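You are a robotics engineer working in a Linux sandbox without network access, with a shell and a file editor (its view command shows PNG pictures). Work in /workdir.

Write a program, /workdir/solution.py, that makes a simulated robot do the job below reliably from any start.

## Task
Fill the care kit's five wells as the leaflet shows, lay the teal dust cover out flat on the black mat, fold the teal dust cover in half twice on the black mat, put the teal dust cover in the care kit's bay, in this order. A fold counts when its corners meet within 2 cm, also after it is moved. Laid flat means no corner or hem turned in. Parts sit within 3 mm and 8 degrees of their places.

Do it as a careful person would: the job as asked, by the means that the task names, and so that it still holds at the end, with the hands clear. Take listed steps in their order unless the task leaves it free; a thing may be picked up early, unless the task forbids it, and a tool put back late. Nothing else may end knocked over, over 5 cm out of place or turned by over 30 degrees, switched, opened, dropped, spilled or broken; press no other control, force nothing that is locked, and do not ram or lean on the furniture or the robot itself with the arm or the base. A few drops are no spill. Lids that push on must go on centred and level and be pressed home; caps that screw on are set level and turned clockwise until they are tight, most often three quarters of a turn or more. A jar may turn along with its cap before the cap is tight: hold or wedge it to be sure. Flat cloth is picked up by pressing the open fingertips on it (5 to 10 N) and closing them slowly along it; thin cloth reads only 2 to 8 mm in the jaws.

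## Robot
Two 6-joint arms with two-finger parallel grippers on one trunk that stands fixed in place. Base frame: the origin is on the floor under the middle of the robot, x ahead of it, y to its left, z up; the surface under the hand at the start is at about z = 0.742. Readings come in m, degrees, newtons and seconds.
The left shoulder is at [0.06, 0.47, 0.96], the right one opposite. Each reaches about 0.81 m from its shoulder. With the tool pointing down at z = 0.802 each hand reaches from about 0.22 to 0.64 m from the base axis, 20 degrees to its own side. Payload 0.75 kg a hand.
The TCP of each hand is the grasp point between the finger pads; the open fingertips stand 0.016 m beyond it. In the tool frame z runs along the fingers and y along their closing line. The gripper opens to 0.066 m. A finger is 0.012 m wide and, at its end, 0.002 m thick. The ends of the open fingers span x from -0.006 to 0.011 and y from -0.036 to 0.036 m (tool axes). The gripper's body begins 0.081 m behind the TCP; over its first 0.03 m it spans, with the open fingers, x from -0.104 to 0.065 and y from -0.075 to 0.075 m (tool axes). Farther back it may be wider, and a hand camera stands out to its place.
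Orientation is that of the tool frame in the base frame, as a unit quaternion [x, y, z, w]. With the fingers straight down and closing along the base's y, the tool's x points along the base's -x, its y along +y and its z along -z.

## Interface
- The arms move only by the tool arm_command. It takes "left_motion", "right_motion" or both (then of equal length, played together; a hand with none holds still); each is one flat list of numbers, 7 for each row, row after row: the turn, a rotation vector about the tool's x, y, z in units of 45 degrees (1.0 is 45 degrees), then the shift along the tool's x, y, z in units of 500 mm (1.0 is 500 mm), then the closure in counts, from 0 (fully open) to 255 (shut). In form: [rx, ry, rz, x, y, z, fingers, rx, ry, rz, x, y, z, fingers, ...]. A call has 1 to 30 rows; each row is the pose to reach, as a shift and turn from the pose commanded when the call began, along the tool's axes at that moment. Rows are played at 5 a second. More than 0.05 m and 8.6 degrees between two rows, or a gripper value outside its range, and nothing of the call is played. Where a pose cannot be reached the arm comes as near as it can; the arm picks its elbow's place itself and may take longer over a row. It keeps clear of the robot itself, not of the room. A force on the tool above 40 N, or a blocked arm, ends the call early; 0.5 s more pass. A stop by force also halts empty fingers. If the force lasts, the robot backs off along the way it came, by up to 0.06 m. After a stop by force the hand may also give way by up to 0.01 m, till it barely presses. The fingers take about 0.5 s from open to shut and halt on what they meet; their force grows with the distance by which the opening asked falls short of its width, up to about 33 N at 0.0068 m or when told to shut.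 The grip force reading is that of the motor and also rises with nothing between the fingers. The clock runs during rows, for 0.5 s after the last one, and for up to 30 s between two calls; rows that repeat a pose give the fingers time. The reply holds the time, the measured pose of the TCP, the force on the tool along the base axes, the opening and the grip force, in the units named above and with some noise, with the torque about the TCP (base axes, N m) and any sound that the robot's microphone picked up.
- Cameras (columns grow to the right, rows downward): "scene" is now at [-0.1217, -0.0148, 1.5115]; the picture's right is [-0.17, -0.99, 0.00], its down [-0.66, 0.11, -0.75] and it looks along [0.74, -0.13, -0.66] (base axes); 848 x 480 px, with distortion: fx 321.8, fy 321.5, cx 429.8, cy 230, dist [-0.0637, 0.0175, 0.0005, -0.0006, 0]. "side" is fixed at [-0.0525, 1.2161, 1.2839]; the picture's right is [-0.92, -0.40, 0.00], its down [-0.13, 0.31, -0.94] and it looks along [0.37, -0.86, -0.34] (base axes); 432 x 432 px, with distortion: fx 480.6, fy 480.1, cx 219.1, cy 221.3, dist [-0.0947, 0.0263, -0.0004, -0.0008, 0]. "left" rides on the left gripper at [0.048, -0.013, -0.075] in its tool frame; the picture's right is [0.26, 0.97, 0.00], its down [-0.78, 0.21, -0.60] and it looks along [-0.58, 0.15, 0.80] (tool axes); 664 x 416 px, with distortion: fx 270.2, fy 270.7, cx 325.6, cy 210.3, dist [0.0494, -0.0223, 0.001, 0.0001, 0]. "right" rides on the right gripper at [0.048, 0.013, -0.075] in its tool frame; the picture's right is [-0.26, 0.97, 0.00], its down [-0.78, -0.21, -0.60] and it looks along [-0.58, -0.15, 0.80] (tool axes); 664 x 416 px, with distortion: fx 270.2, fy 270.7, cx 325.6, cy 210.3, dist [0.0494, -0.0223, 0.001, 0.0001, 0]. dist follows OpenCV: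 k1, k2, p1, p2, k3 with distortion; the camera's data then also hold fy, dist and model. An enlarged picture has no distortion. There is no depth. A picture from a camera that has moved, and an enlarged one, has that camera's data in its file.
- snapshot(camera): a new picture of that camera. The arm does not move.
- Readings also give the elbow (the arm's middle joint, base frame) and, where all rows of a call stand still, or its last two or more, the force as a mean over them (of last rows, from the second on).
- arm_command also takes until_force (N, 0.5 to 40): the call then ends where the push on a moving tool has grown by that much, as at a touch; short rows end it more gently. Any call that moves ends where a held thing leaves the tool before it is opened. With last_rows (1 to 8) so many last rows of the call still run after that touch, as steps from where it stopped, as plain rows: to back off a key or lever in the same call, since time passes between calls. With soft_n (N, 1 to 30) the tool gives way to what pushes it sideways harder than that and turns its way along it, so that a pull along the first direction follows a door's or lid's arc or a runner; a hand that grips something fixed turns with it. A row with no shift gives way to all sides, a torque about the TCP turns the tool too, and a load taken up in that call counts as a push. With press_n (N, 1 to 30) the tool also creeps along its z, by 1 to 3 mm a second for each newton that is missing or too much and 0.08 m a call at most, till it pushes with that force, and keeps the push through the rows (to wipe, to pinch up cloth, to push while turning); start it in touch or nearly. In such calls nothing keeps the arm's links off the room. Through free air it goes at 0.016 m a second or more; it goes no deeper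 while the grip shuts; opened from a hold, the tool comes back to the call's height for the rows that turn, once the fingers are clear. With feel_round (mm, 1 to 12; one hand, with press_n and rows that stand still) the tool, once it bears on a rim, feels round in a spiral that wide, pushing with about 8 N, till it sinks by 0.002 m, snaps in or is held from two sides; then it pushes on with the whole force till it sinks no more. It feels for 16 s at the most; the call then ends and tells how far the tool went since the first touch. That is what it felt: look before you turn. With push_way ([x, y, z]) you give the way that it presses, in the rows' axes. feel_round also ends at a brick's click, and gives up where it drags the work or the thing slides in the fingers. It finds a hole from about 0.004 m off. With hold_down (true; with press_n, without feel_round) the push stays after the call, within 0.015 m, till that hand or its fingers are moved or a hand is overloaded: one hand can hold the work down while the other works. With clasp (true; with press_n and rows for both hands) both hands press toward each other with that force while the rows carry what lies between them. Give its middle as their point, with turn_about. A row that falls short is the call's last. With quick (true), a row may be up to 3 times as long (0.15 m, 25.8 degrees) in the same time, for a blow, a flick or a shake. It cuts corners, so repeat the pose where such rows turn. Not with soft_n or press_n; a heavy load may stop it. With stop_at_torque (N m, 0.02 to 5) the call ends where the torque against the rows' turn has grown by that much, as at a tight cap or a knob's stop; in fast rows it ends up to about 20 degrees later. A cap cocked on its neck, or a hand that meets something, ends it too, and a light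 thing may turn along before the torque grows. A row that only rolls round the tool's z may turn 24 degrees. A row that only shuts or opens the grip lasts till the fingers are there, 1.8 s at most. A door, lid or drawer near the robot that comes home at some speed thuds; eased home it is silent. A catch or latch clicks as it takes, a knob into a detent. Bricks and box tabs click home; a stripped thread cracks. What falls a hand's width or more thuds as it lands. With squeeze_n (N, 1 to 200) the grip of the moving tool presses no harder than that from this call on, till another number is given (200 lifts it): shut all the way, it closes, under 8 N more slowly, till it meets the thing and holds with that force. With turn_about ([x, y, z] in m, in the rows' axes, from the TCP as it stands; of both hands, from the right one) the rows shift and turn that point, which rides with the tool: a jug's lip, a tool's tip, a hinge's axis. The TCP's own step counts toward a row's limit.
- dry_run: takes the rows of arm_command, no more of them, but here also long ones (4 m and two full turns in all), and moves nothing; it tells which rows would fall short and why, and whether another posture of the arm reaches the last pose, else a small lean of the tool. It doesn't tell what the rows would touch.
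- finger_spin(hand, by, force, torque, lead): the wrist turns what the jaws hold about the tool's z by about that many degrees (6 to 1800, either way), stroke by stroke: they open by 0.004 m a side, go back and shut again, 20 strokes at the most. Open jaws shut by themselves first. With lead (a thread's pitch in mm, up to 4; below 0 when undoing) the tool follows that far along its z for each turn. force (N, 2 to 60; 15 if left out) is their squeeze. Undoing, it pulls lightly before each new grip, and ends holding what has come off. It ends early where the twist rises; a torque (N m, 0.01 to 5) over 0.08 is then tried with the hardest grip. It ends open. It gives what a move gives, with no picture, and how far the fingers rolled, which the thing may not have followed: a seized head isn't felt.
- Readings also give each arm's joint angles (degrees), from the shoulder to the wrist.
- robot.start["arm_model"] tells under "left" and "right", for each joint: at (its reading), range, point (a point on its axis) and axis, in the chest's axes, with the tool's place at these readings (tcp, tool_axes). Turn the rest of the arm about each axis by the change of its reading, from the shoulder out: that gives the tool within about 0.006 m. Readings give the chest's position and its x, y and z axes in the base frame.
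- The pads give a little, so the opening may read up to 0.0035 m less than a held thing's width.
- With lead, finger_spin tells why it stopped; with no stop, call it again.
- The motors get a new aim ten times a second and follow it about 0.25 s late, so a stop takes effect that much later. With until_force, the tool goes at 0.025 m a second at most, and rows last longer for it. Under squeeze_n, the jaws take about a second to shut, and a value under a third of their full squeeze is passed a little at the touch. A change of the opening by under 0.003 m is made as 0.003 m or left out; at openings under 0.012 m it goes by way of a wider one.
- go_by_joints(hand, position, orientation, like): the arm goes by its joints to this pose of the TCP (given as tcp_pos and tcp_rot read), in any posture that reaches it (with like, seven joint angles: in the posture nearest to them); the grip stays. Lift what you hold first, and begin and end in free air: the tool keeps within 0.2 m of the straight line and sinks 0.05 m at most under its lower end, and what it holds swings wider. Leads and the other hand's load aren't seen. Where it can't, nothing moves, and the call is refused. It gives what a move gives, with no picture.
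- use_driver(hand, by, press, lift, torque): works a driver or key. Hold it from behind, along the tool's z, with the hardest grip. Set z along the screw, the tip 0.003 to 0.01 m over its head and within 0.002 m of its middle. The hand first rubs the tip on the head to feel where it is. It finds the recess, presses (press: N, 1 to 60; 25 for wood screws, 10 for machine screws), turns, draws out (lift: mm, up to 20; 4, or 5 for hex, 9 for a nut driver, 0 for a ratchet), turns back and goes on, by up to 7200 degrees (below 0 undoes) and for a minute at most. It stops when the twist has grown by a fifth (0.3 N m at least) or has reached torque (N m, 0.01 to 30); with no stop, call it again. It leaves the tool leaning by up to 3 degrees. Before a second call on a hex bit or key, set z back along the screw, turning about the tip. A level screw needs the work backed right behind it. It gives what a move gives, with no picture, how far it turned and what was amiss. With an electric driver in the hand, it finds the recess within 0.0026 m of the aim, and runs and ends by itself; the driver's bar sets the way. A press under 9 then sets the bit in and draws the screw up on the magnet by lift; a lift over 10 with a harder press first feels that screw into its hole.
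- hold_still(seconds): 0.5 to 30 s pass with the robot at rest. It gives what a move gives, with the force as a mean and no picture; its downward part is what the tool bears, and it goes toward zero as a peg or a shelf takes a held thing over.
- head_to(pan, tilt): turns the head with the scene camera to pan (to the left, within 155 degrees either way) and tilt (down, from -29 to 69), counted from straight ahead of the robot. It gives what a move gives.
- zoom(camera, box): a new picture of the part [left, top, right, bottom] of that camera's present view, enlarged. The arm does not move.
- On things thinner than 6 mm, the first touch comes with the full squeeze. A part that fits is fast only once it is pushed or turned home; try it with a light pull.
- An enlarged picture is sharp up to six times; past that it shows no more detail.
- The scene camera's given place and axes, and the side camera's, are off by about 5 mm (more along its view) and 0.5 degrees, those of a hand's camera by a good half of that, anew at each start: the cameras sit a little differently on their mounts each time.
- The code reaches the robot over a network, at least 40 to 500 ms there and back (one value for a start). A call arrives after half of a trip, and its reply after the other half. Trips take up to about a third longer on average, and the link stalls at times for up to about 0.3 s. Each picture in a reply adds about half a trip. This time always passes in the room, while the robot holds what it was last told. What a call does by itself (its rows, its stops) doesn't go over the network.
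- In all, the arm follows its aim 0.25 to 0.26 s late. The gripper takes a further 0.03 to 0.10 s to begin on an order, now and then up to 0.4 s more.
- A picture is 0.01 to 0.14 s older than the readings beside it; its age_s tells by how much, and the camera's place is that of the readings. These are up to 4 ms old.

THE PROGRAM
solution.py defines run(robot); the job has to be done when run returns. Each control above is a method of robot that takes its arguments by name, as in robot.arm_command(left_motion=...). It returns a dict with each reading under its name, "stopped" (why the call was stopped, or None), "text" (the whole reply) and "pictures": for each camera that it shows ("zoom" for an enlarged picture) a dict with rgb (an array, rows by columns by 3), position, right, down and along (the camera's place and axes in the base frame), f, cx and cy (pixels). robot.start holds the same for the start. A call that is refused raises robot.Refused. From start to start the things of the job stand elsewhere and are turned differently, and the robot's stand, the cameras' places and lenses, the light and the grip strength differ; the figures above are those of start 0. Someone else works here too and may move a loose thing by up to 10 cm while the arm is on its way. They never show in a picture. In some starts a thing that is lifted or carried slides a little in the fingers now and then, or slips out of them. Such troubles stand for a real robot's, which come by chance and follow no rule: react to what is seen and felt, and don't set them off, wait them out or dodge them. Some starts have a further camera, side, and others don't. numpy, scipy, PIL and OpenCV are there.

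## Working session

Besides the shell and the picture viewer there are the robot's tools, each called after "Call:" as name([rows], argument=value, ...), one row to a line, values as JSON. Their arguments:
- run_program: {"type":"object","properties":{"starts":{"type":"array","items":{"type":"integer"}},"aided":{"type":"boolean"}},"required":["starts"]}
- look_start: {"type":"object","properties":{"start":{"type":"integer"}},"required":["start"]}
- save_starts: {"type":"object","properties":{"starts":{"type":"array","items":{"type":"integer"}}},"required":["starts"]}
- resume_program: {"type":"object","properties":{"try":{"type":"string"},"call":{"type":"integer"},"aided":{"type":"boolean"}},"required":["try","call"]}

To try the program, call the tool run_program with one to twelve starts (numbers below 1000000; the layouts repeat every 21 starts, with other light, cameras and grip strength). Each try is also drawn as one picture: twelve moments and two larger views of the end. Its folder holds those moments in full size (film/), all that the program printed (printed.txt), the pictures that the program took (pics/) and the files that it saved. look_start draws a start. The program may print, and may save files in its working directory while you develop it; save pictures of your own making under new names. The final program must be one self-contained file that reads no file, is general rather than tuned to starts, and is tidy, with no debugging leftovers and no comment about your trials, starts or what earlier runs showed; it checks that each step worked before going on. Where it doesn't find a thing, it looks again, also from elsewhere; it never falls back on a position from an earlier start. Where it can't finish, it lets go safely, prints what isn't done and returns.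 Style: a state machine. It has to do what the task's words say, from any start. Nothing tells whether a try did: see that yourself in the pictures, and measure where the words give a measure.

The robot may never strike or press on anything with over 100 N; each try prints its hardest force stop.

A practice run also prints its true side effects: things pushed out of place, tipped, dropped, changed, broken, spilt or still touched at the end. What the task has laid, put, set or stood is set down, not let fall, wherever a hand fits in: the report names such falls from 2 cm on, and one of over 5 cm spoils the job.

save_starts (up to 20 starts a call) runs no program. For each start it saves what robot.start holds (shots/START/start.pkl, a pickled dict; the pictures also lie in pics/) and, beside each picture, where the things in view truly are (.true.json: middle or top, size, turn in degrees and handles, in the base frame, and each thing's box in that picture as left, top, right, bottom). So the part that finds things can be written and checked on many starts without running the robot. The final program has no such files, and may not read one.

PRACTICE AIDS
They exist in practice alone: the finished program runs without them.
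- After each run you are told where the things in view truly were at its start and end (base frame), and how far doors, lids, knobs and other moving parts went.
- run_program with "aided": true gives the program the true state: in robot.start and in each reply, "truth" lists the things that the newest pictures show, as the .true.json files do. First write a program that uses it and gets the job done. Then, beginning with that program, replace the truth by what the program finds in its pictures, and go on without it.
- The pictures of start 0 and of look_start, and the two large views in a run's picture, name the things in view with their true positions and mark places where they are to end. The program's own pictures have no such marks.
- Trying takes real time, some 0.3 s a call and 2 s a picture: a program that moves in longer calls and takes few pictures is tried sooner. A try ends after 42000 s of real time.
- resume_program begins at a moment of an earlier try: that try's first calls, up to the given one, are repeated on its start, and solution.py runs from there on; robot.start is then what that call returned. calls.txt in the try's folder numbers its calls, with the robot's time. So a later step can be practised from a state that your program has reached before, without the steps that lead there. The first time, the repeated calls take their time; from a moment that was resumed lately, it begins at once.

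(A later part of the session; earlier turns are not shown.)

```bash
cd /workdir/dev; cat p7_pinch.py p8_job.py
```

```text
# ---------------------------------------------------------------- handling the cloth

STIFFNESS = np.array([340.0, 340.0, 340.0, 100.0, 100.0, 100.0])  # N m a radian, for each joint
PARAMS = dict(style="across", closing="rows", force=4.0)

Pinch = collections.namedtuple("Pinch", "cost point axes opening floor")


class Slip(Trouble):
    """What a hand held has left it."""


def azimuth_of(axes):
    return heading(axes[:, 1]) - 90


def upright(arm, tip, azimuth):
    """The pose with the fingers' ends at tip, as upright as the reach and as near the azimuth as the wrist allows."""
    bearing = arm.bearing(tip)
    return leaned(arm, np.asarray(tip, float), attitude(bearing + np.clip(wrap(azimuth - bearing), -120, 120)))


def plan_pinch(arm, outline, spot, jaw_way, blocks, widest=0.04, weight=1.0, thickness=0.002):
    """The best way for this arm to pinch the cloth at the spot, with jaws closing about along jaw_way; or None."""
    options, bearing = [], arm.bearing(spot)
    for off, back in itertools.product(range(-60, 61, 10), (0, 180)):
        azimuth = jaw_way + off - 90 + back
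        swing = wrap(azimuth - bearing)
        if abs(swing) < 125:
            point, opening = outline.bite(spot, jaw_way + off, widest)
            for tilt in (-28, -20, -10, 0, 10, 20, 28, 34, 40):
                stretch = arm.stretch(*tip_pose(at(point, MAT_Z), attitude(azimuth, tilt)))
                if 0.24 < stretch < 0.59:
                    cost = weight * (off / 20) ** 2 + (tilt / 25) ** 2 + (swing / 80) ** 2 + max(0, stretch - 0.57) * 80
                    options.append((cost, point, azimuth, tilt, opening))
    for cost, point, azimuth, tilt, opening in sorted(options, key=lambda option: option[0]):
        under = outline.inside(point + np.outer([1, -1], way(azimuth + 90)) * opening / 2) > 0
        rise = (thickness - 0.002) * (int(under[0]) - int(under[1]))
        axes = attitude(azimuth, tilt, math.degrees(rise / opening))
        floor = MAT_Z + under.mean() * (thickness - 0.001) + 0.005 * abs(axes[2, 0])
        pose = tip_pose(at(point, floor), axes)
        if hand_gap(pose, opening, blocks) > 0.005:
            q = arm.posture(*pose)
            if q is not None and abs(q[5]) < 2.6 and abs(q[4]) > 0.3 and forearm_gap(arm, q, blocks) > 0.01:
                return Pinch(cost, point, axes, opening, floor)
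    return None


def plan_tip_pinch(arm, outline, tip, blocks):
    """A pinch astride a pointed tip, or across the edge of a blunt one."""
    pointed = tip.angle < 118
    spot = tip.point + tip.inward * (0.022 if tip.angle < 85 else 0.016)
    return plan_pinch(arm, outline, spot, heading(tip.inward) + 90 * pointed, blocks, weight=1.0 if pointed else 0.3)


def holds(arm):
    return arm.grip > 250 and arm.opening > 0.0003


def pinch(rig, pinches, blocks):
    """Presses the open fingertips down, closes them slowly and lifts a little; returns the hands that hold cloth."""
    def poses(rise):
        return {name: tip_pose(at(plan.point, plan.floor + rise), plan.axes) for name, plan in pinches.items()}

    travel(rig, poses(0.035), blocks, {name: plan.opening for name, plan in pinches.items()})
    hook("hover", rig, pinches)
    descent = rig.trace({name: [pose] for name, pose in poses(0.0).items()}, 0.035, 36)
    tracks, pushes = {}, {}
    for name, postures in descent.items():
        pos, _, points, ways = rig[name].chain(postures[-1])
        pushes[name] = np.r_[-PARAMS["force"] * Arm.jacobian(pos, points, ways)[2] / STIFFNESS, 0]
        tracks[name] = rig.aims(name, postures)
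        tracks[name].append(tracks[name][-1] + pushes[name])
    rig.send(tracks)
    hook("down", rig, pinches)
    for _ in range(4):
        widest = max(rig[name].opening for name in pinches)
        shares = np.linspace(0, 1, 1 + math.ceil(widest / (0.02 if PARAMS["closing"] == "rows" else 0.004)))[1:]
        rows = {name: [np.r_[(tracks[name][-1] - (PARAMS["closing"] != "rows") * 0.7 * share * pushes[name])[:6],
                             counts(rig[name].opening * (1 - share))] for share in shares] for name in pinches}
        if rig.send(rows):
            break
    hook("shut", rig, pinches)
    for _ in range(3):
        if rig.move({name: [pose] for name, pose in poses(0.035).items()}, speed=0.05, opening=0.0):
            break
    hook("lift", rig, pinches)
    return [name for name in pinches if holds(rig[name])]


def carry(rig, paths, speed=0.13):
    """Moves hands that hold something, and goes on after a stop as long as they still hold it."""
    postures = rig.trace(paths, speed, 36)
    for _ in range(4):
        arrived = rig.follow(postures)
        if not all(holds(rig[name]) for name in paths):
            raise Slip("the load slipped out of the fingers")
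        if arrived:
            return
        done = int(np.argmin(sum(length(np.array(track) - rig[name].q) for name, track in postures.items())))
        postures = {name: [rig[name].q] + track[min(done + 1, len(track) - 1):] for name, track in postures.items()}
    raise Trouble(f"the hand keeps being stopped: {rig.stopped}")


def let_go(rig, aways, opening=0.024):
    """Opens the jaws, drawing each hand away from the cloth in the given direction, and lifts them clear."""
    starts = {name: (rig[name].tip, rig[name].pose[1]) for name in aways}
    rig.jaws(aways, opening)
    rig.move({name: [leaned(rig[name], tip + at(aways[name] * out, up), axes, 0.59) for out, up in ((0.012, 0.012), (0.02, 0.06))]
              for name, (tip, axes) in starts.items()}, speed=0.08)

# ---------------------------------------------------------------- the job

class Job:
    def __init__(self, robot):
        self.rig = Rig(robot)
        self.mat = None
        self.blocks = []
        self.holder = None
        self.lays = 0
        self.cloth = None
        self.missed = []

    def rest_pose(self, name):
        arm = self.rig[name]
        bearing = SIDE[name] * 30
        return at(arm.shoulder[:2] + 0.28 * way(bearing), 1.06), attitude(bearing)

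    def survey(self):
        rig = self.rig
        for name in HANDS:
            rig.jump(name, rig[name].posture(*self.rest_pose(name)))
        for pan, tilt in ((0, 48), (-15, 44), (15, 44), (0, 56)):
            rig.turn_head(pan, tilt)
            mat = find_mat(rig.look("scene"))
            if mat is None:
                continue
            camera = rig.enlarge(at(mat.outline(0.04), MAT_Z))
            fitted = fit_head(camera, mat)
            if fitted is not None:
                true, self.mat = fitted
                rig.head_turn, rig.head_shift = camera.axes.T @ true.axes, (true.pos - camera.pos) @ camera.axes
                rig.head = rig.head.placed(true.axes, true.pos)
                return "calibrate"
        raise Trouble("the black mat is not in sight")

    def calibrate(self):
        rig = self.rig
        for name in HANDS:
            arm, cameras = rig[name], []
            for attempt in range(3):
                for q, _ in lookouts(arm, self.mat, 10 if attempt == 0 else 6, attempt):
                    rig.jump(name, q)
                    cameras.append(rig.look(name))
                misfit = fit_arm(arm, self.mat, cameras)
                if misfit < 0.5:
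                    break
            else:
                raise Trouble(f"the {name} arm could not be calibrated")
            print(f"{name} arm calibrated to {misfit:.2f} px")
            rig.jump(name, arm.posture(*self.rest_pose(name)))
        return "find_kit"


    def park(self, names=HANDS):
        away = [name for name in names if length(self.rig[name].pose[0] - self.rest_pose(name)[0]) > 0.04]
        if away:
            travel(self.rig, {name: self.rest_pose(name) for name in away}, self.blocks)

    # ------------------------------------------------------------ spreading the cloth

    def see_cloth(self, tag):
        for grow in ((0.04, 0.08), (0.2, 0.45)):
            camera = self.rig.enlarge(at(self.mat.place((MAT_HALF + grow) * [[-1, -1], [1, -1], [1, 1], [-1, 1]]), MAT_Z))
            self.cloth = find_cloth(camera)
            hook("see", self, camera, tag)
            if self.cloth is not None and (self.holder or not self.cloth.cut_off):
                break
        if self.cloth is None:
            raise Trouble("the dust cover is not in sight")
        return self.cloth

    def lies_flat(self, cloth):
        corners = cloth.corners()
        sides = length(corners - np.roll(corners, -1, 0)) - np.tile(CLOTH, 2)
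        print("flat?", round(cloth.area / CLOTH.prod(), 3), sides.round(3), abs(self.mat.local(corners)).max(0).round(3))
        return cloth.area > 0.95 * CLOTH.prod() and abs(sides).max() < 0.02 and (abs(self.mat.local(corners)) < MAT_HALF).all()

    def inspect(self):
        self.holder = None
        self.park()
        cloth = self.see_cloth("inspect")
        if self.lies_flat(cloth):
            print("the dust cover lies flat")
            return "fold_once"
        hems = cloth.long_hems()
        print("hems", [round(hem[0], 2) for hem in hems])
        for doubt, *tips in hems:
            if doubt < 1.5 and self.lays < 4:
                pinches = self.plan_pair(cloth, tips)
                if pinches:
                    self.lays += 1
                    return "lay_flat" if self.take(pinches) else "inspect"
        self.lays = 0
        return "pick_up"

    def plan_pair(self, cloth, tips):
        """Pinches for the left and the right hand at these two tips, or None."""
        pinches = {}
        for name, tip in zip(HANDS, tips):
            if PARAMS["style"] == "perp" and 85 < tip.angle < 118:
                pinches[name] = plan_pinch(self.rig[name], cloth, tip.point + 0.018 * tip.inward,
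                                           heading(tips[0].point - tips[1].point) + 90, self.blocks, 0.032)
            else:
                pinches[name] = plan_tip_pinch(self.rig[name], cloth, tip, self.blocks)
        if None in pinches.values():
            return None
        gap = between_hands(*(tip_pose(at(plan.point, plan.floor), plan.axes) for plan in pinches.values()))
        return pinches if gap > 0.02 else None

    def take(self, pinches):
        """Pinches the cloth; unless every hand gets hold of it, they all put it down again."""
        if len(pinch(self.rig, pinches, self.blocks)) == len(pinches):
            self.missed = []
            return True
        print("a pinch missed the dust cover")
        self.missed += [plan.point for plan in pinches.values()]
        self.put_down(pinches)
        return False

    def put_down(self, names):
        rig = self.rig
        held = [name for name in names if holds(rig[name])]
        if held:
            rig.move({name: [leaned(rig[name], at(rig[name].tip, MAT_Z + 0.012), rig[name].pose[1], 0.585)] for name in held}, 0.1)
        let_go(rig, dict.fromkeys(names, np.zeros(2)))

    def pick_up(self):
        """Takes the tip that looks most like a corner."""
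        cloth, options = self.cloth, []
        for tip, name in itertools.product(cloth.tips, HANDS):
            plan = plan_tip_pinch(self.rig[name], cloth, tip, self.blocks)
            if plan:
                missed = sum(length(point - plan.point) < 0.03 for point in self.missed)
                options.append((max(tip.angle, 100) / 20 + 10 * tip.clutter + 0.3 * plan.cost + missed, name, plan))
        if not options:
            raise Trouble("no hand can pinch the dust cover where it lies")
        _, name, plan = min(options, key=lambda option: option[0])
        if not self.take({name: plan}):
            return "inspect"
        self.holder = name
        return "trail"

    def trail(self):
        """Lets the cloth hang from one hand and trails it over the mat: what hung lowest is a corner."""
        rig, name = self.rig, self.holder
        arm, side, middle = rig[name], SIDE[name], self.mat.centre
        spot, direction = np.array([middle[0] - 0.1, np.clip(-0.16 * side, middle[1] - 0.17, middle[1] + 0.17)]), way(72 * side)
        azimuth, tip = azimuth_of(arm.pose[1]), arm.tip
        carry(rig, {name: [upright(arm, tip + 0.12 * UP, azimuth), upright(arm, at((tip[:2] + spot) / 2, 1.1), azimuth),
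                           upright(arm, at(spot, 1.27), arm.bearing(spot))]}, 0.18)
        rig.wait(1.0)
        carry(rig, {name: [upright(arm, at(spot + direction * out, z), arm.bearing(spot))
                           for out, z in ((0.1, 1.2), (0.22, 1.09), (0.33, 0.99), (0.44, 0.95))]})
        self.direction = direction
        return "take_tail"

    def tail_of(self, cloth):
        tip = min(cloth.tips, key=lambda tip: tip.point @ self.direction)
        outermost = cloth.points[np.argmin(cloth.points @ self.direction)]
        return tip if (tip.point - outermost) @ self.direction < 0.015 else cloth.tip_at(outermost)

    def take_tail(self):
        rig, name, other = self.rig, self.holder, OTHER[self.holder]
        cloth = self.see_cloth("tail")
        tail = self.tail_of(cloth)
        reach = length(at(tail.point, MAT_Z) - rig[name].tip)
        print("tail", tail, "reach", reach)
        if reach > 0.455:
            for _ in range(3):
                plan = plan_tip_pinch(rig[other], cloth, tail, self.blocks)
                if plan is None:
                    break
                if pinch(rig, {other: plan}, self.blocks):
                    return "lay_diagonal"
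                let_go(rig, {other: -self.direction})
                self.park([other])
                cloth = self.see_cloth("tail")
                tail = self.tail_of(cloth)
        self.heap(tail.point + self.direction * min(0.28, 0.7 * reach))
        for _ in range(3):
            self.park()
            cloth = self.see_cloth("tail2")
            tail = self.tail_of(cloth)
            plans = [(plan_tip_pinch(rig[hand], cloth, tail, self.blocks), hand) for hand in HANDS]
            plans = sorted((option for option in plans if option[0]), key=lambda option: option[0].cost)
            if not plans:
                break
            if self.take({plans[0][1]: plans[0][0]}):
                self.holder = plans[0][1]
                return "trail"
        return "inspect"

    def heap(self, place):
        """Sets what the holding hand has down on the mat."""
        name, self.holder = self.holder, None
        arm = self.rig[name]
        place = self.mat.place(np.clip(self.mat.local(place), 0.07 - MAT_HALF, MAT_HALF - 0.07))
        carry(self.rig, {name: [upright(arm, at(place, MAT_Z + 0.04), azimuth_of(arm.pose[1]))]}, 0.16)
        let_go(self.rig, {name: np.zeros(2)}, 0.04)

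    def carry_pair(self, steps, azimuths, speed=0.13):
        """Both hands, level with each other, through steps of (x, y, z, distance between them)."""
        carry(self.rig, {name: [upright(self.rig[name], [x, y + SIDE[name] * apart / 2, z], azimuths[name])
                                for x, y, z, apart in steps] for name in HANDS}, speed)

    def lay_diagonal(self):
        """Held by two opposite corners, the cloth lands as two triangles, with a long hem on top."""
        rig, (x, y) = self.rig, self.mat.centre + [0, 0.02]
        azimuths = {name: -45 * SIDE[name] for name in HANDS}
        middle = (rig["left"].tip + rig["right"].tip) / 2
        self.carry_pair([(x - 0.06, (middle[1] + y) / 2, 1.0, 0.38), (x - 0.12, y, 1.05, 0.44), (x - 0.2, y, 1.03, 0.475)], azimuths)
        rig.wait(0.7)
        self.carry_pair([(x - 0.19, y, 0.99, 0.475), (x + 0.04, y, 0.78, 0.475), (x + 0.09, y, 0.76, 0.475),
                         (x + 0.1, y, 0.752, 0.475)], azimuths, 0.11)
        let_go(rig, {name: way(45 * SIDE[name]) for name in HANDS})
        return "inspect"

    def lay_flat(self):
        """Held by the ends of a long hem, the cloth hangs open and is drawn out over the mat."""
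        rig, (x, y) = self.rig, self.mat.centre - [0, 0.015 * np.sign(self.mat.centre[1]) - 0.005]
        between = rig["left"].tip - rig["right"].tip
        azimuths = {name: azimuth_of(rig[name].pose[1]) + 90 - heading(between) for name in HANDS}
        middle, apart = rig["right"].tip + between / 2, CLOTH[1] - 0.024
        self.carry_pair([(middle[0] / 2 + 0.19, (middle[1] + y) / 2, 0.98, min(length(between), apart)),
                         (x - 0.13, y, 1.09, apart), (x - 0.21, y, 1.07, apart)], azimuths)
        rig.wait(0.7)
        hook("hung", self)
        self.carry_pair([(x - 0.19, y, 1.03, apart), (x + 0.03, y, 0.815, apart), (x + 0.085, y, 0.772, apart),
                         (x + 0.11, y, 0.756, apart + 0.004), (x + 0.118, y, 0.75, apart + 0.006)], azimuths, 0.1)
        let_go(rig, {name: way(30 * SIDE[name]) for name in HANDS})
        return "inspect"

    # ------------------------------------------------------------ folding and stowing

    def fold_path(self, name, plan, goal, height):
        """Poses that take a pinched edge over to the goal without dragging the layer below."""
        span, azimuth = length(goal - plan.point), azimuth_of(plan.axes)
        return [upright(self.rig[name], at(plan.point + share * (goal - plan.point), MAT_Z + max(rise * span, height)), azimuth)
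                for share, rise in ((0.14, 0.17), (0.4, 0.38), (0.6, 0.38), (0.9, 0.11), (1.0, 0.0))]

    def fold_once(self):
        """Both hands bring the far corners onto the near ones."""
        rig, cloth = self.rig, self.cloth
        near_left, far_left, far_right, near_right = (cloth.tip_at(corner) for corner in cloth.corners())
        pinches = self.plan_pair(cloth, (far_left, far_right))
        if pinches is None or not self.take(pinches):
            return "inspect"
        goals = {name: tip.point + 0.014 * tip.inward for name, tip in zip(HANDS, (near_left, near_right))}
        carry(rig, {name: self.fold_path(name, pinches[name], goals[name], 0.012) for name in HANDS}, 0.09)
        hook("folded", self, goals)
        let_go(rig, {name: way(180 - 30 * SIDE[name]) for name in HANDS})
        self.park()
        self.see_cloth("fold1")
        return "fold_twice"

    def fold_twice(self):
        """One hand brings the middle of one end of the strip onto the other end."""
        rig, cloth = self.rig, self.cloth
        name = "left" if self.mat.centre[1] > 0 else "right"
        box = cloth.box()
        ends = [box[:2].mean(0), box[2:].mean(0)][::int(SIDE[name])]
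        along = unit(ends[1] - ends[0])
        plan = plan_pinch(rig[name], cloth, ends[0] + 0.018 * along, heading(along), self.blocks, 0.044, thickness=0.004)
        if plan is None or not self.take({name: plan}):
            return None
        goal = ends[1] - 0.015 * along
        carry(rig, {name: self.fold_path(name, plan, goal, 0.016)}, 0.09)
        hook("folded", self, {name: goal})
        let_go(rig, {name: along}, 0.03)
        self.park()
        self.see_cloth("fold2")
        self.direction = along
        return "stow"

    def stow(self):
        """The right hand takes all layers by their free end and draws the packet out in the bay."""
        rig, cloth, arm = self.rig, self.cloth, self.rig["right"]
        box = cloth.box()
        ends = sorted([box[:2].mean(0), box[2:].mean(0)], key=lambda end: -end @ self.direction)
        along = unit(ends[1] - ends[0])
        plan = plan_pinch(arm, cloth, ends[0] + 0.02 * along, heading(along), self.blocks, 0.055, thickness=0.008)
        if plan is None or not self.take({"right": plan}):
            return None
        x, y = self.bay
        azimuth = azimuth_of(plan.axes)
        turned = azimuth + wrap(-heading(along), 180)
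        turned += 180 * (wrap(turned - 10) < -90) * (abs(turned + 180 - azimuth) < 120)
        carry(rig, {"right": [upright(arm, at(plan.point + 0.08 * along, 0.86), azimuth),
                              upright(arm, at(plan.point + 0.16 * along, 1.0), azimuth),
                              upright(arm, [x - 0.04, y + 0.15, 1.02], (azimuth + turned) / 2),
                              upright(arm, [x - 0.1, y, 1.0], turned)]}, 0.11)
        rig.wait(1.0)
        carry(rig, {"right": [upright(arm, [x + ahead, y, z], turned)
                              for ahead, z in ((-0.09, 0.96), (0.06, 0.8), (0.095, 0.772), (0.11, 0.762))]}, 0.09)
        let_go(rig, {"right": np.zeros(2)}, 0.035)
        self.park()
        hook("bay", self)
        return None

    def recover(self):
        """After a slip: sets down what a hand still holds, and looks afresh."""
        held = [name for name in HANDS if holds(self.rig[name])]
        if len(held) == 1:
            self.holder = held[0]
            let_go(self.rig, {OTHER[held[0]]: np.zeros(2)})
            self.park([OTHER[held[0]]])
            return "trail"
        self.put_down(HANDS)
        return "inspect"
```

```bash
cd /workdir/dev; cat devkit.py exp6.py mk.sh view.py off.py drawc.py
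```

```text
# ================= DEV
import pickle, time, os, json, io, glob
np.set_printoptions(precision=4,suppress=True,linewidth=200)
class Spy:
    def __init__(s,robot): s._r=robot; s.start=robot.start; s.Refused=robot.Refused; s.n=0; s.truth=robot.start.get('truth'); s.t=robot.start.get('t',0); s.last=robot.start
    def __getattr__(s,k):
        f=getattr(s._r,k)
        def g(**kw):
            s.n+=1; r=f(**kw)
            if r.get('truth'): s.truth=r['truth']
            if 't' in r: s.t=r['t']; s.last=r
            if r.get('stopped'): print('   [stopped]',s.n,r['stopped'])
            for key in r:
                if 'short' in key or 'sound' in key or 'hear' in key: print('   [reply]',s.n,key,r[key])
            return r
        return g
    def thing(s,n):
        for t in s.truth or []:
            if n in t['name']: return t
LOG=[]
def keep(job,cam,tag,**kw):
    d=dict(cam.__dict__); d.update(tag=tag,n=job.rig.robot.n,truth=job.rig.robot.truth,poses={h:(*job.rig[h].pose,job.rig[h].opening) for h in HANDS},**kw)
    with open('log.pkl','ab') as f: pickle.dump(d,f)
    return cam
def start_key(robot):
    s=robot.start['pictures']['scene']; return '%.1f_%.1f_%.1f'%(s['f'],s['cx'],s['cy'])
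def ckpt(job,**kw):
    rig=job.rig; spy=rig.robot; rig.robot=None; head=rig.head
    if head is not None: rig.head=copy.copy(head); rig.head.rgb=None
    with open('ckpt_%d.pkl'%spy.n,'wb') as f: pickle.dump(dict(key=np.r_[spy.t,spy.last['left_tcp_pos'],spy.last['right_tcp_pos']],n=spy.n,blob=dumps(job),kw=kw),f)
    rig.robot=spy; rig.head=head
class _P(pickle.Pickler):
    def persistent_id(s,o):
        if isinstance(o,type) and globals().get(o.__name__) is o and o.__module__==Job.__module__: return o.__name__
class _U(pickle.Unpickler):
    def persistent_load(s,n): return globals()[n]
def dumps(o):
    b=io.BytesIO(); _P(b,protocol=2).dump(o); return b.getvalue()
def loads(b): return _U(io.BytesIO(b)).load()
def resumed(robot):
    st=robot.start; key=np.r_[st['t'],st['left_tcp_pos'],st['right_tcp_pos']]; best=None
    for fn in glob.glob('/workdir/runs/*/ckpt_*.pkl'):
        d=pickle.load(open(fn,'rb')); e=abs(d['key']-key)@np.r_[.01,np.ones(6)]
        if best is None or e<best[0]: best=e,fn,d
    print('resumed from',best[:2]); job=loads(best[2]['blob']); spy=Spy(robot); spy.n=best[2]['n']; job.rig.robot=spy; job.rig.note(dict(st,stopped=None)); job.kw=best[2]['kw']
    return spy,job,job.rig
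def use_cal(job,fn):
    d=pickle.load(open(fn,'rb')); rig=job.rig
    for h in HANDS: rig[h].fit=d[h]
    job.mat=Mat(*d['mat']); rig.head_turn,rig.head_shift=d['head']; rig.look('scene')
def quick_setup(robot):
    if robot.start['t']>0: return resumed(robot)
    spy=Spy(robot); job=Job(spy); rig=job.rig; fn='/workdir/dev/cache/cal_%s.pkl'%start_key(robot)
    job.survey()
    if os.path.exists(fn): use_cal(job,fn)
    else:
        job.calibrate(); d={h:rig[h].fit for h in HANDS}; d['mat']=(job.mat.centre,job.mat.turn); d['head']=(rig.head_turn,rig.head_shift)
        pickle.dump(d,open('cal_%s.pkl'%start_key(robot),'wb'))
    return spy,job,rig
def dev_blocks(job):
    c=job.mat.centre
    return [Block(c+[0,-.395],.774,half=(.188,.12)),Block(c+[-.148,-.39],.842,.02,half=(0,.07)),Block(c+[.33,0.03],.85,half=(.1,.25)),Block(c+[.37,0.03],1.01,half=(.08,.25))]
def own(spy): return np.array(spy.thing('cover')['own_corners'])
def status(rig,h,goal=None,tag=''):
    a=rig[h]; p,R=a.pose
    print('%s n%d t%.1f %s tip'%(tag,rig.robot.n,rig.robot.t,h[0]),a.tip,'' if goal is None else 'err %s %s dq %s'%(((p-goal[0])*1e3).round(1),np.degrees(rotvec(R@goal[1].T)).round(1),np.degrees(a.q-a.solve(*goal,a.q)).round(2)),'F',a.force,'w',a.opening,lean(rig,h))

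import builtins
def print(*a,**k):
    with open('out.txt','a') as f: builtins.print(*a,**k,file=f)
def cover(spy):
    t=spy.thing('cover')
    return None if t is None else 'open %.2f top %.3f corners %s'%(t['lies_open'],t['top_z'],t['own_corners'])
_send=Rig.send
def _logged_send(self,tracks,**o):
    ok=_send(self,tracks,**o)
    with open('joints.pkl','ab') as f:
        pickle.dump(dict(n=self.robot.n,ok=ok,moved=list(tracks),**{h:(self[h].aim.copy(),self[h].q.copy(),self[h].force,np.array(self.robot.last[h+'_torque']),self[h].adrift,self[h].jacobian(*[self[h].chain(self[h].q)[i] for i in (0,2,3)]),self[h].load(*[self[h].chain(self[h].q)[i] for i in (0,2,3)])) for h in HANDS}),f)
    return ok
Rig.send=_logged_send
def variant(tag):
    for k in range(100):
        try: os.mkdir('/workdir/dev/cache/var_%s_%d'%(tag,k)); return k
        except FileExistsError: pass
def lean(rig,h): R=rig[h].pose[1]; return 'bank %.2f tilt %.2f'%(np.degrees(np.arcsin(R[2,1])),np.degrees(np.arcsin(R[2,0])))
def corners_txt(spy):
    t=spy.thing('cover')
    if t is None: return None
    C=np.array(t['own_corners']); return 'open %.2f top %.3f %s sides %s diag %s'%(t['lies_open'],t['top_z'],C.tolist(),length(C-np.roll(C,-1,0)).round(3),length(C[:2]-C[2:]).round(3))
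PICS={'hover':False,'down':True,'lift':True}
def hook(kind,*a):
    if kind in('hover','down','shut','lift'):
        rig,P=a
        for h,p in P.items():
            if kind=='hover': print('  PINCH',h,'cost %.2f'%p.cost,p.point,'w %.3f floor %.4f az %.0f'%(p.opening,p.floor,azimuth_of(p.axes)))
            else: status(rig,h,None,'  '+kind)
            if PICS.get(kind): keep(JOB,rig.look(h),kind+h[0],plan=tuple(p))
    elif kind=='see':
        job,cam,tag=a; keep(job,cam,tag); print('SEE',tag,job.rig.robot.n,corners_txt(job.rig.robot),'area',job.cloth and round(job.cloth.area,4))
    elif kind=='hung':
        job=a[0]; y=job.mat.centre[1]; keep(job,job.rig.enlarge(np.array([[.27,y-.28,1.09],[.27,y+.28,1.09],[.27,y,.74]])),'hung'); print('HUNG',corners_txt(job.rig.robot),[job.rig[h].opening for h in HANDS])
    elif kind=='folded':
        job,goals=a
        for h in goals: status(job.rig,h,None,'  folded goal %s'%goals[h]); keep(job,job.rig.look(h),'folded'+h[0])
        print('  ',corners_txt(job.rig.robot))
    elif kind=='bay':
        job=a[0]; x,y=job.bay; keep(job,job.rig.enlarge(at([[x-.25,y-.16],[x-.25,y+.16],[x+.2,y-.16],[x+.2,y+.16]],MAT_Z)),'bay'); print('BAY',corners_txt(job.rig.robot))
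def drive(job,state,limit):
    global JOB; JOB=job; spy=job.rig.robot
    while state and spy.t<limit:
        print('== STATE',state,spy.n,'t %.0f'%spy.t); ckpt(job,state=state)
        try: state=getattr(job,state)()
        except Slip as e: print('SLIP',e); state='recover'
        except Trouble as e: print('TROUBLE',e); state='recover' if state!='recover' else None
    print('== END',state,spy.n,spy.t); ckpt(job,state=state)
def run(robot):
    t0=time.time(); spy,job,rig=quick_setup(robot); job.blocks=dev_blocks(job); job.bay=job.mat.centre+[.035,-.395]
    V=variant('e6'); PARAMS.update(style=['across','perp'][V%2],closing=['rows','shift'][V//2%2]); print(PARAMS)
    try: drive(job,'inspect',spy.t+420)
    except Exception:
        import traceback; print(traceback.format_exc())
    print(time.time()-t0)
#!/bin/sh
cd /workdir/dev; cat p[0-8]*.py devkit.py "$@" > ../solution.py; python3 -m py_compile ../solution.py && echo built
import sys,pickle,glob,re,numpy as np,cv2
def load(run):
    L=[]
    with open(f'/workdir/runs/{run}/log.pkl','rb') as f:
        while True:
            try: L.append(pickle.load(f))
            except EOFError: return L
def sheet(ims,n,w,out='a.png'):
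    T=[]
    for tag,im in ims:
        h=int(w*482/848); s=min(w/im.shape[1],h/im.shape[0]); r=cv2.resize(im,None,fx=s,fy=s,interpolation=cv2.INTER_AREA); c=np.zeros((h,w,3),np.uint8); c[:r.shape[0],:r.shape[1]]=r[:h,:w]
        cv2.putText(c,tag,(3,13),0,.45,(255,0,0),1); T.append(c)
    while len(T)%n: T.append(T[0]*0)
    cv2.imwrite('/workdir/pics/'+out,np.vstack([np.hstack(T[i:i+n]) for i in range(0,len(T),n)])[...,::-1])
if __name__=='__main__':
    pat,n,w=sys.argv[1],int(sys.argv[2]),int(sys.argv[3]); ims=[]
    for run in sys.argv[4:]:
        for e in load(run):
            if re.search(pat,e['tag']): ims.append((f"{run.split('start')[1]}:{e['n']} {e['tag']}",e.get('drawn',e['rgb'])))
    sheet(ims,n,w); print(len(ims))
# offline helpers: loads the program's parts and logged pictures
import glob,sys,pickle
for fn in sorted(glob.glob('/workdir/dev/p[0-8]*.py')): exec(compile(open(fn).read(),fn,'exec'))
np.set_printoptions(precision=4,suppress=True,linewidth=200)
from view import load,sheet
def cam_of(e):
    c=Camera.__new__(Camera); c.__dict__.update({k:v for k,v in e.items() if k in('rgb','pos','axes','focal','centre','lens','size','mount','q','opening')}); return c
def tr(e,n='cover'):
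    for t in e['truth'] or []:
        if n in t['name']: return t
def mark(im,cam,xy,col,r=3,z=None):
    for p in np.atleast_2d(xy):
        u=cam.pixel(p if len(p)==3 else at(p,z or CLOTH_Z)); cv2.circle(im,(int(round(u[0])),int(round(u[1]))),r,col,-1 if r<3 else 1)
from off import *
import time
def draw(e,o,cam):
    im=e['rgb'].copy()
    for t in o.tips:
        mark(im,cam,t.point,(255,0,0),5); u=cam.pixel(at(t.point,CLOTH_Z)).astype(int); cv2.putText(im,'%d %.2f'%(t.angle,t.clutter),(u[0]+5,u[1]+15),0,.55,(255,255,0),2)
    for k,(d,a,b) in enumerate(o.long_hems()[:2]):
        u,v=[tuple(cam.pixel(at(p.point,CLOTH_Z)).astype(int).tolist()) for p in(a,b)]; cv2.line(im,u,v,(255,0,255) if k==0 else (255,150,0),1); cv2.putText(im,'%.2f'%d,((u[0]+v[0])//2,(u[1]+v[1])//2),0,.7,(255,0,255) if k==0 else (255,150,0),2)
    t=tr(e)
    if t: mark(im,cam,np.array(t['own_corners']),(255,255,255),2)
    return im
if __name__=='__main__':
    ims=[]
    for run in ['006_start%d'%i for i in (6,9,0,12,1,2,3,5)]+['010_start6']:
        for e in load(run):
            if e['tag'] in('folded','flat') or (e['tag']=='first' and run[-1] in '960' and run[2]=='6'):
                cam=cam_of(e); t0=time.time(); o=find_cloth(cam); ims.append((run,draw(e,o,cam))); print(run,time.time()-t0,[(round(d,2),o.hem_between(a.point,b.point)) for d,a,b in o.long_hems()])
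    sheet(ims,3,660)
```

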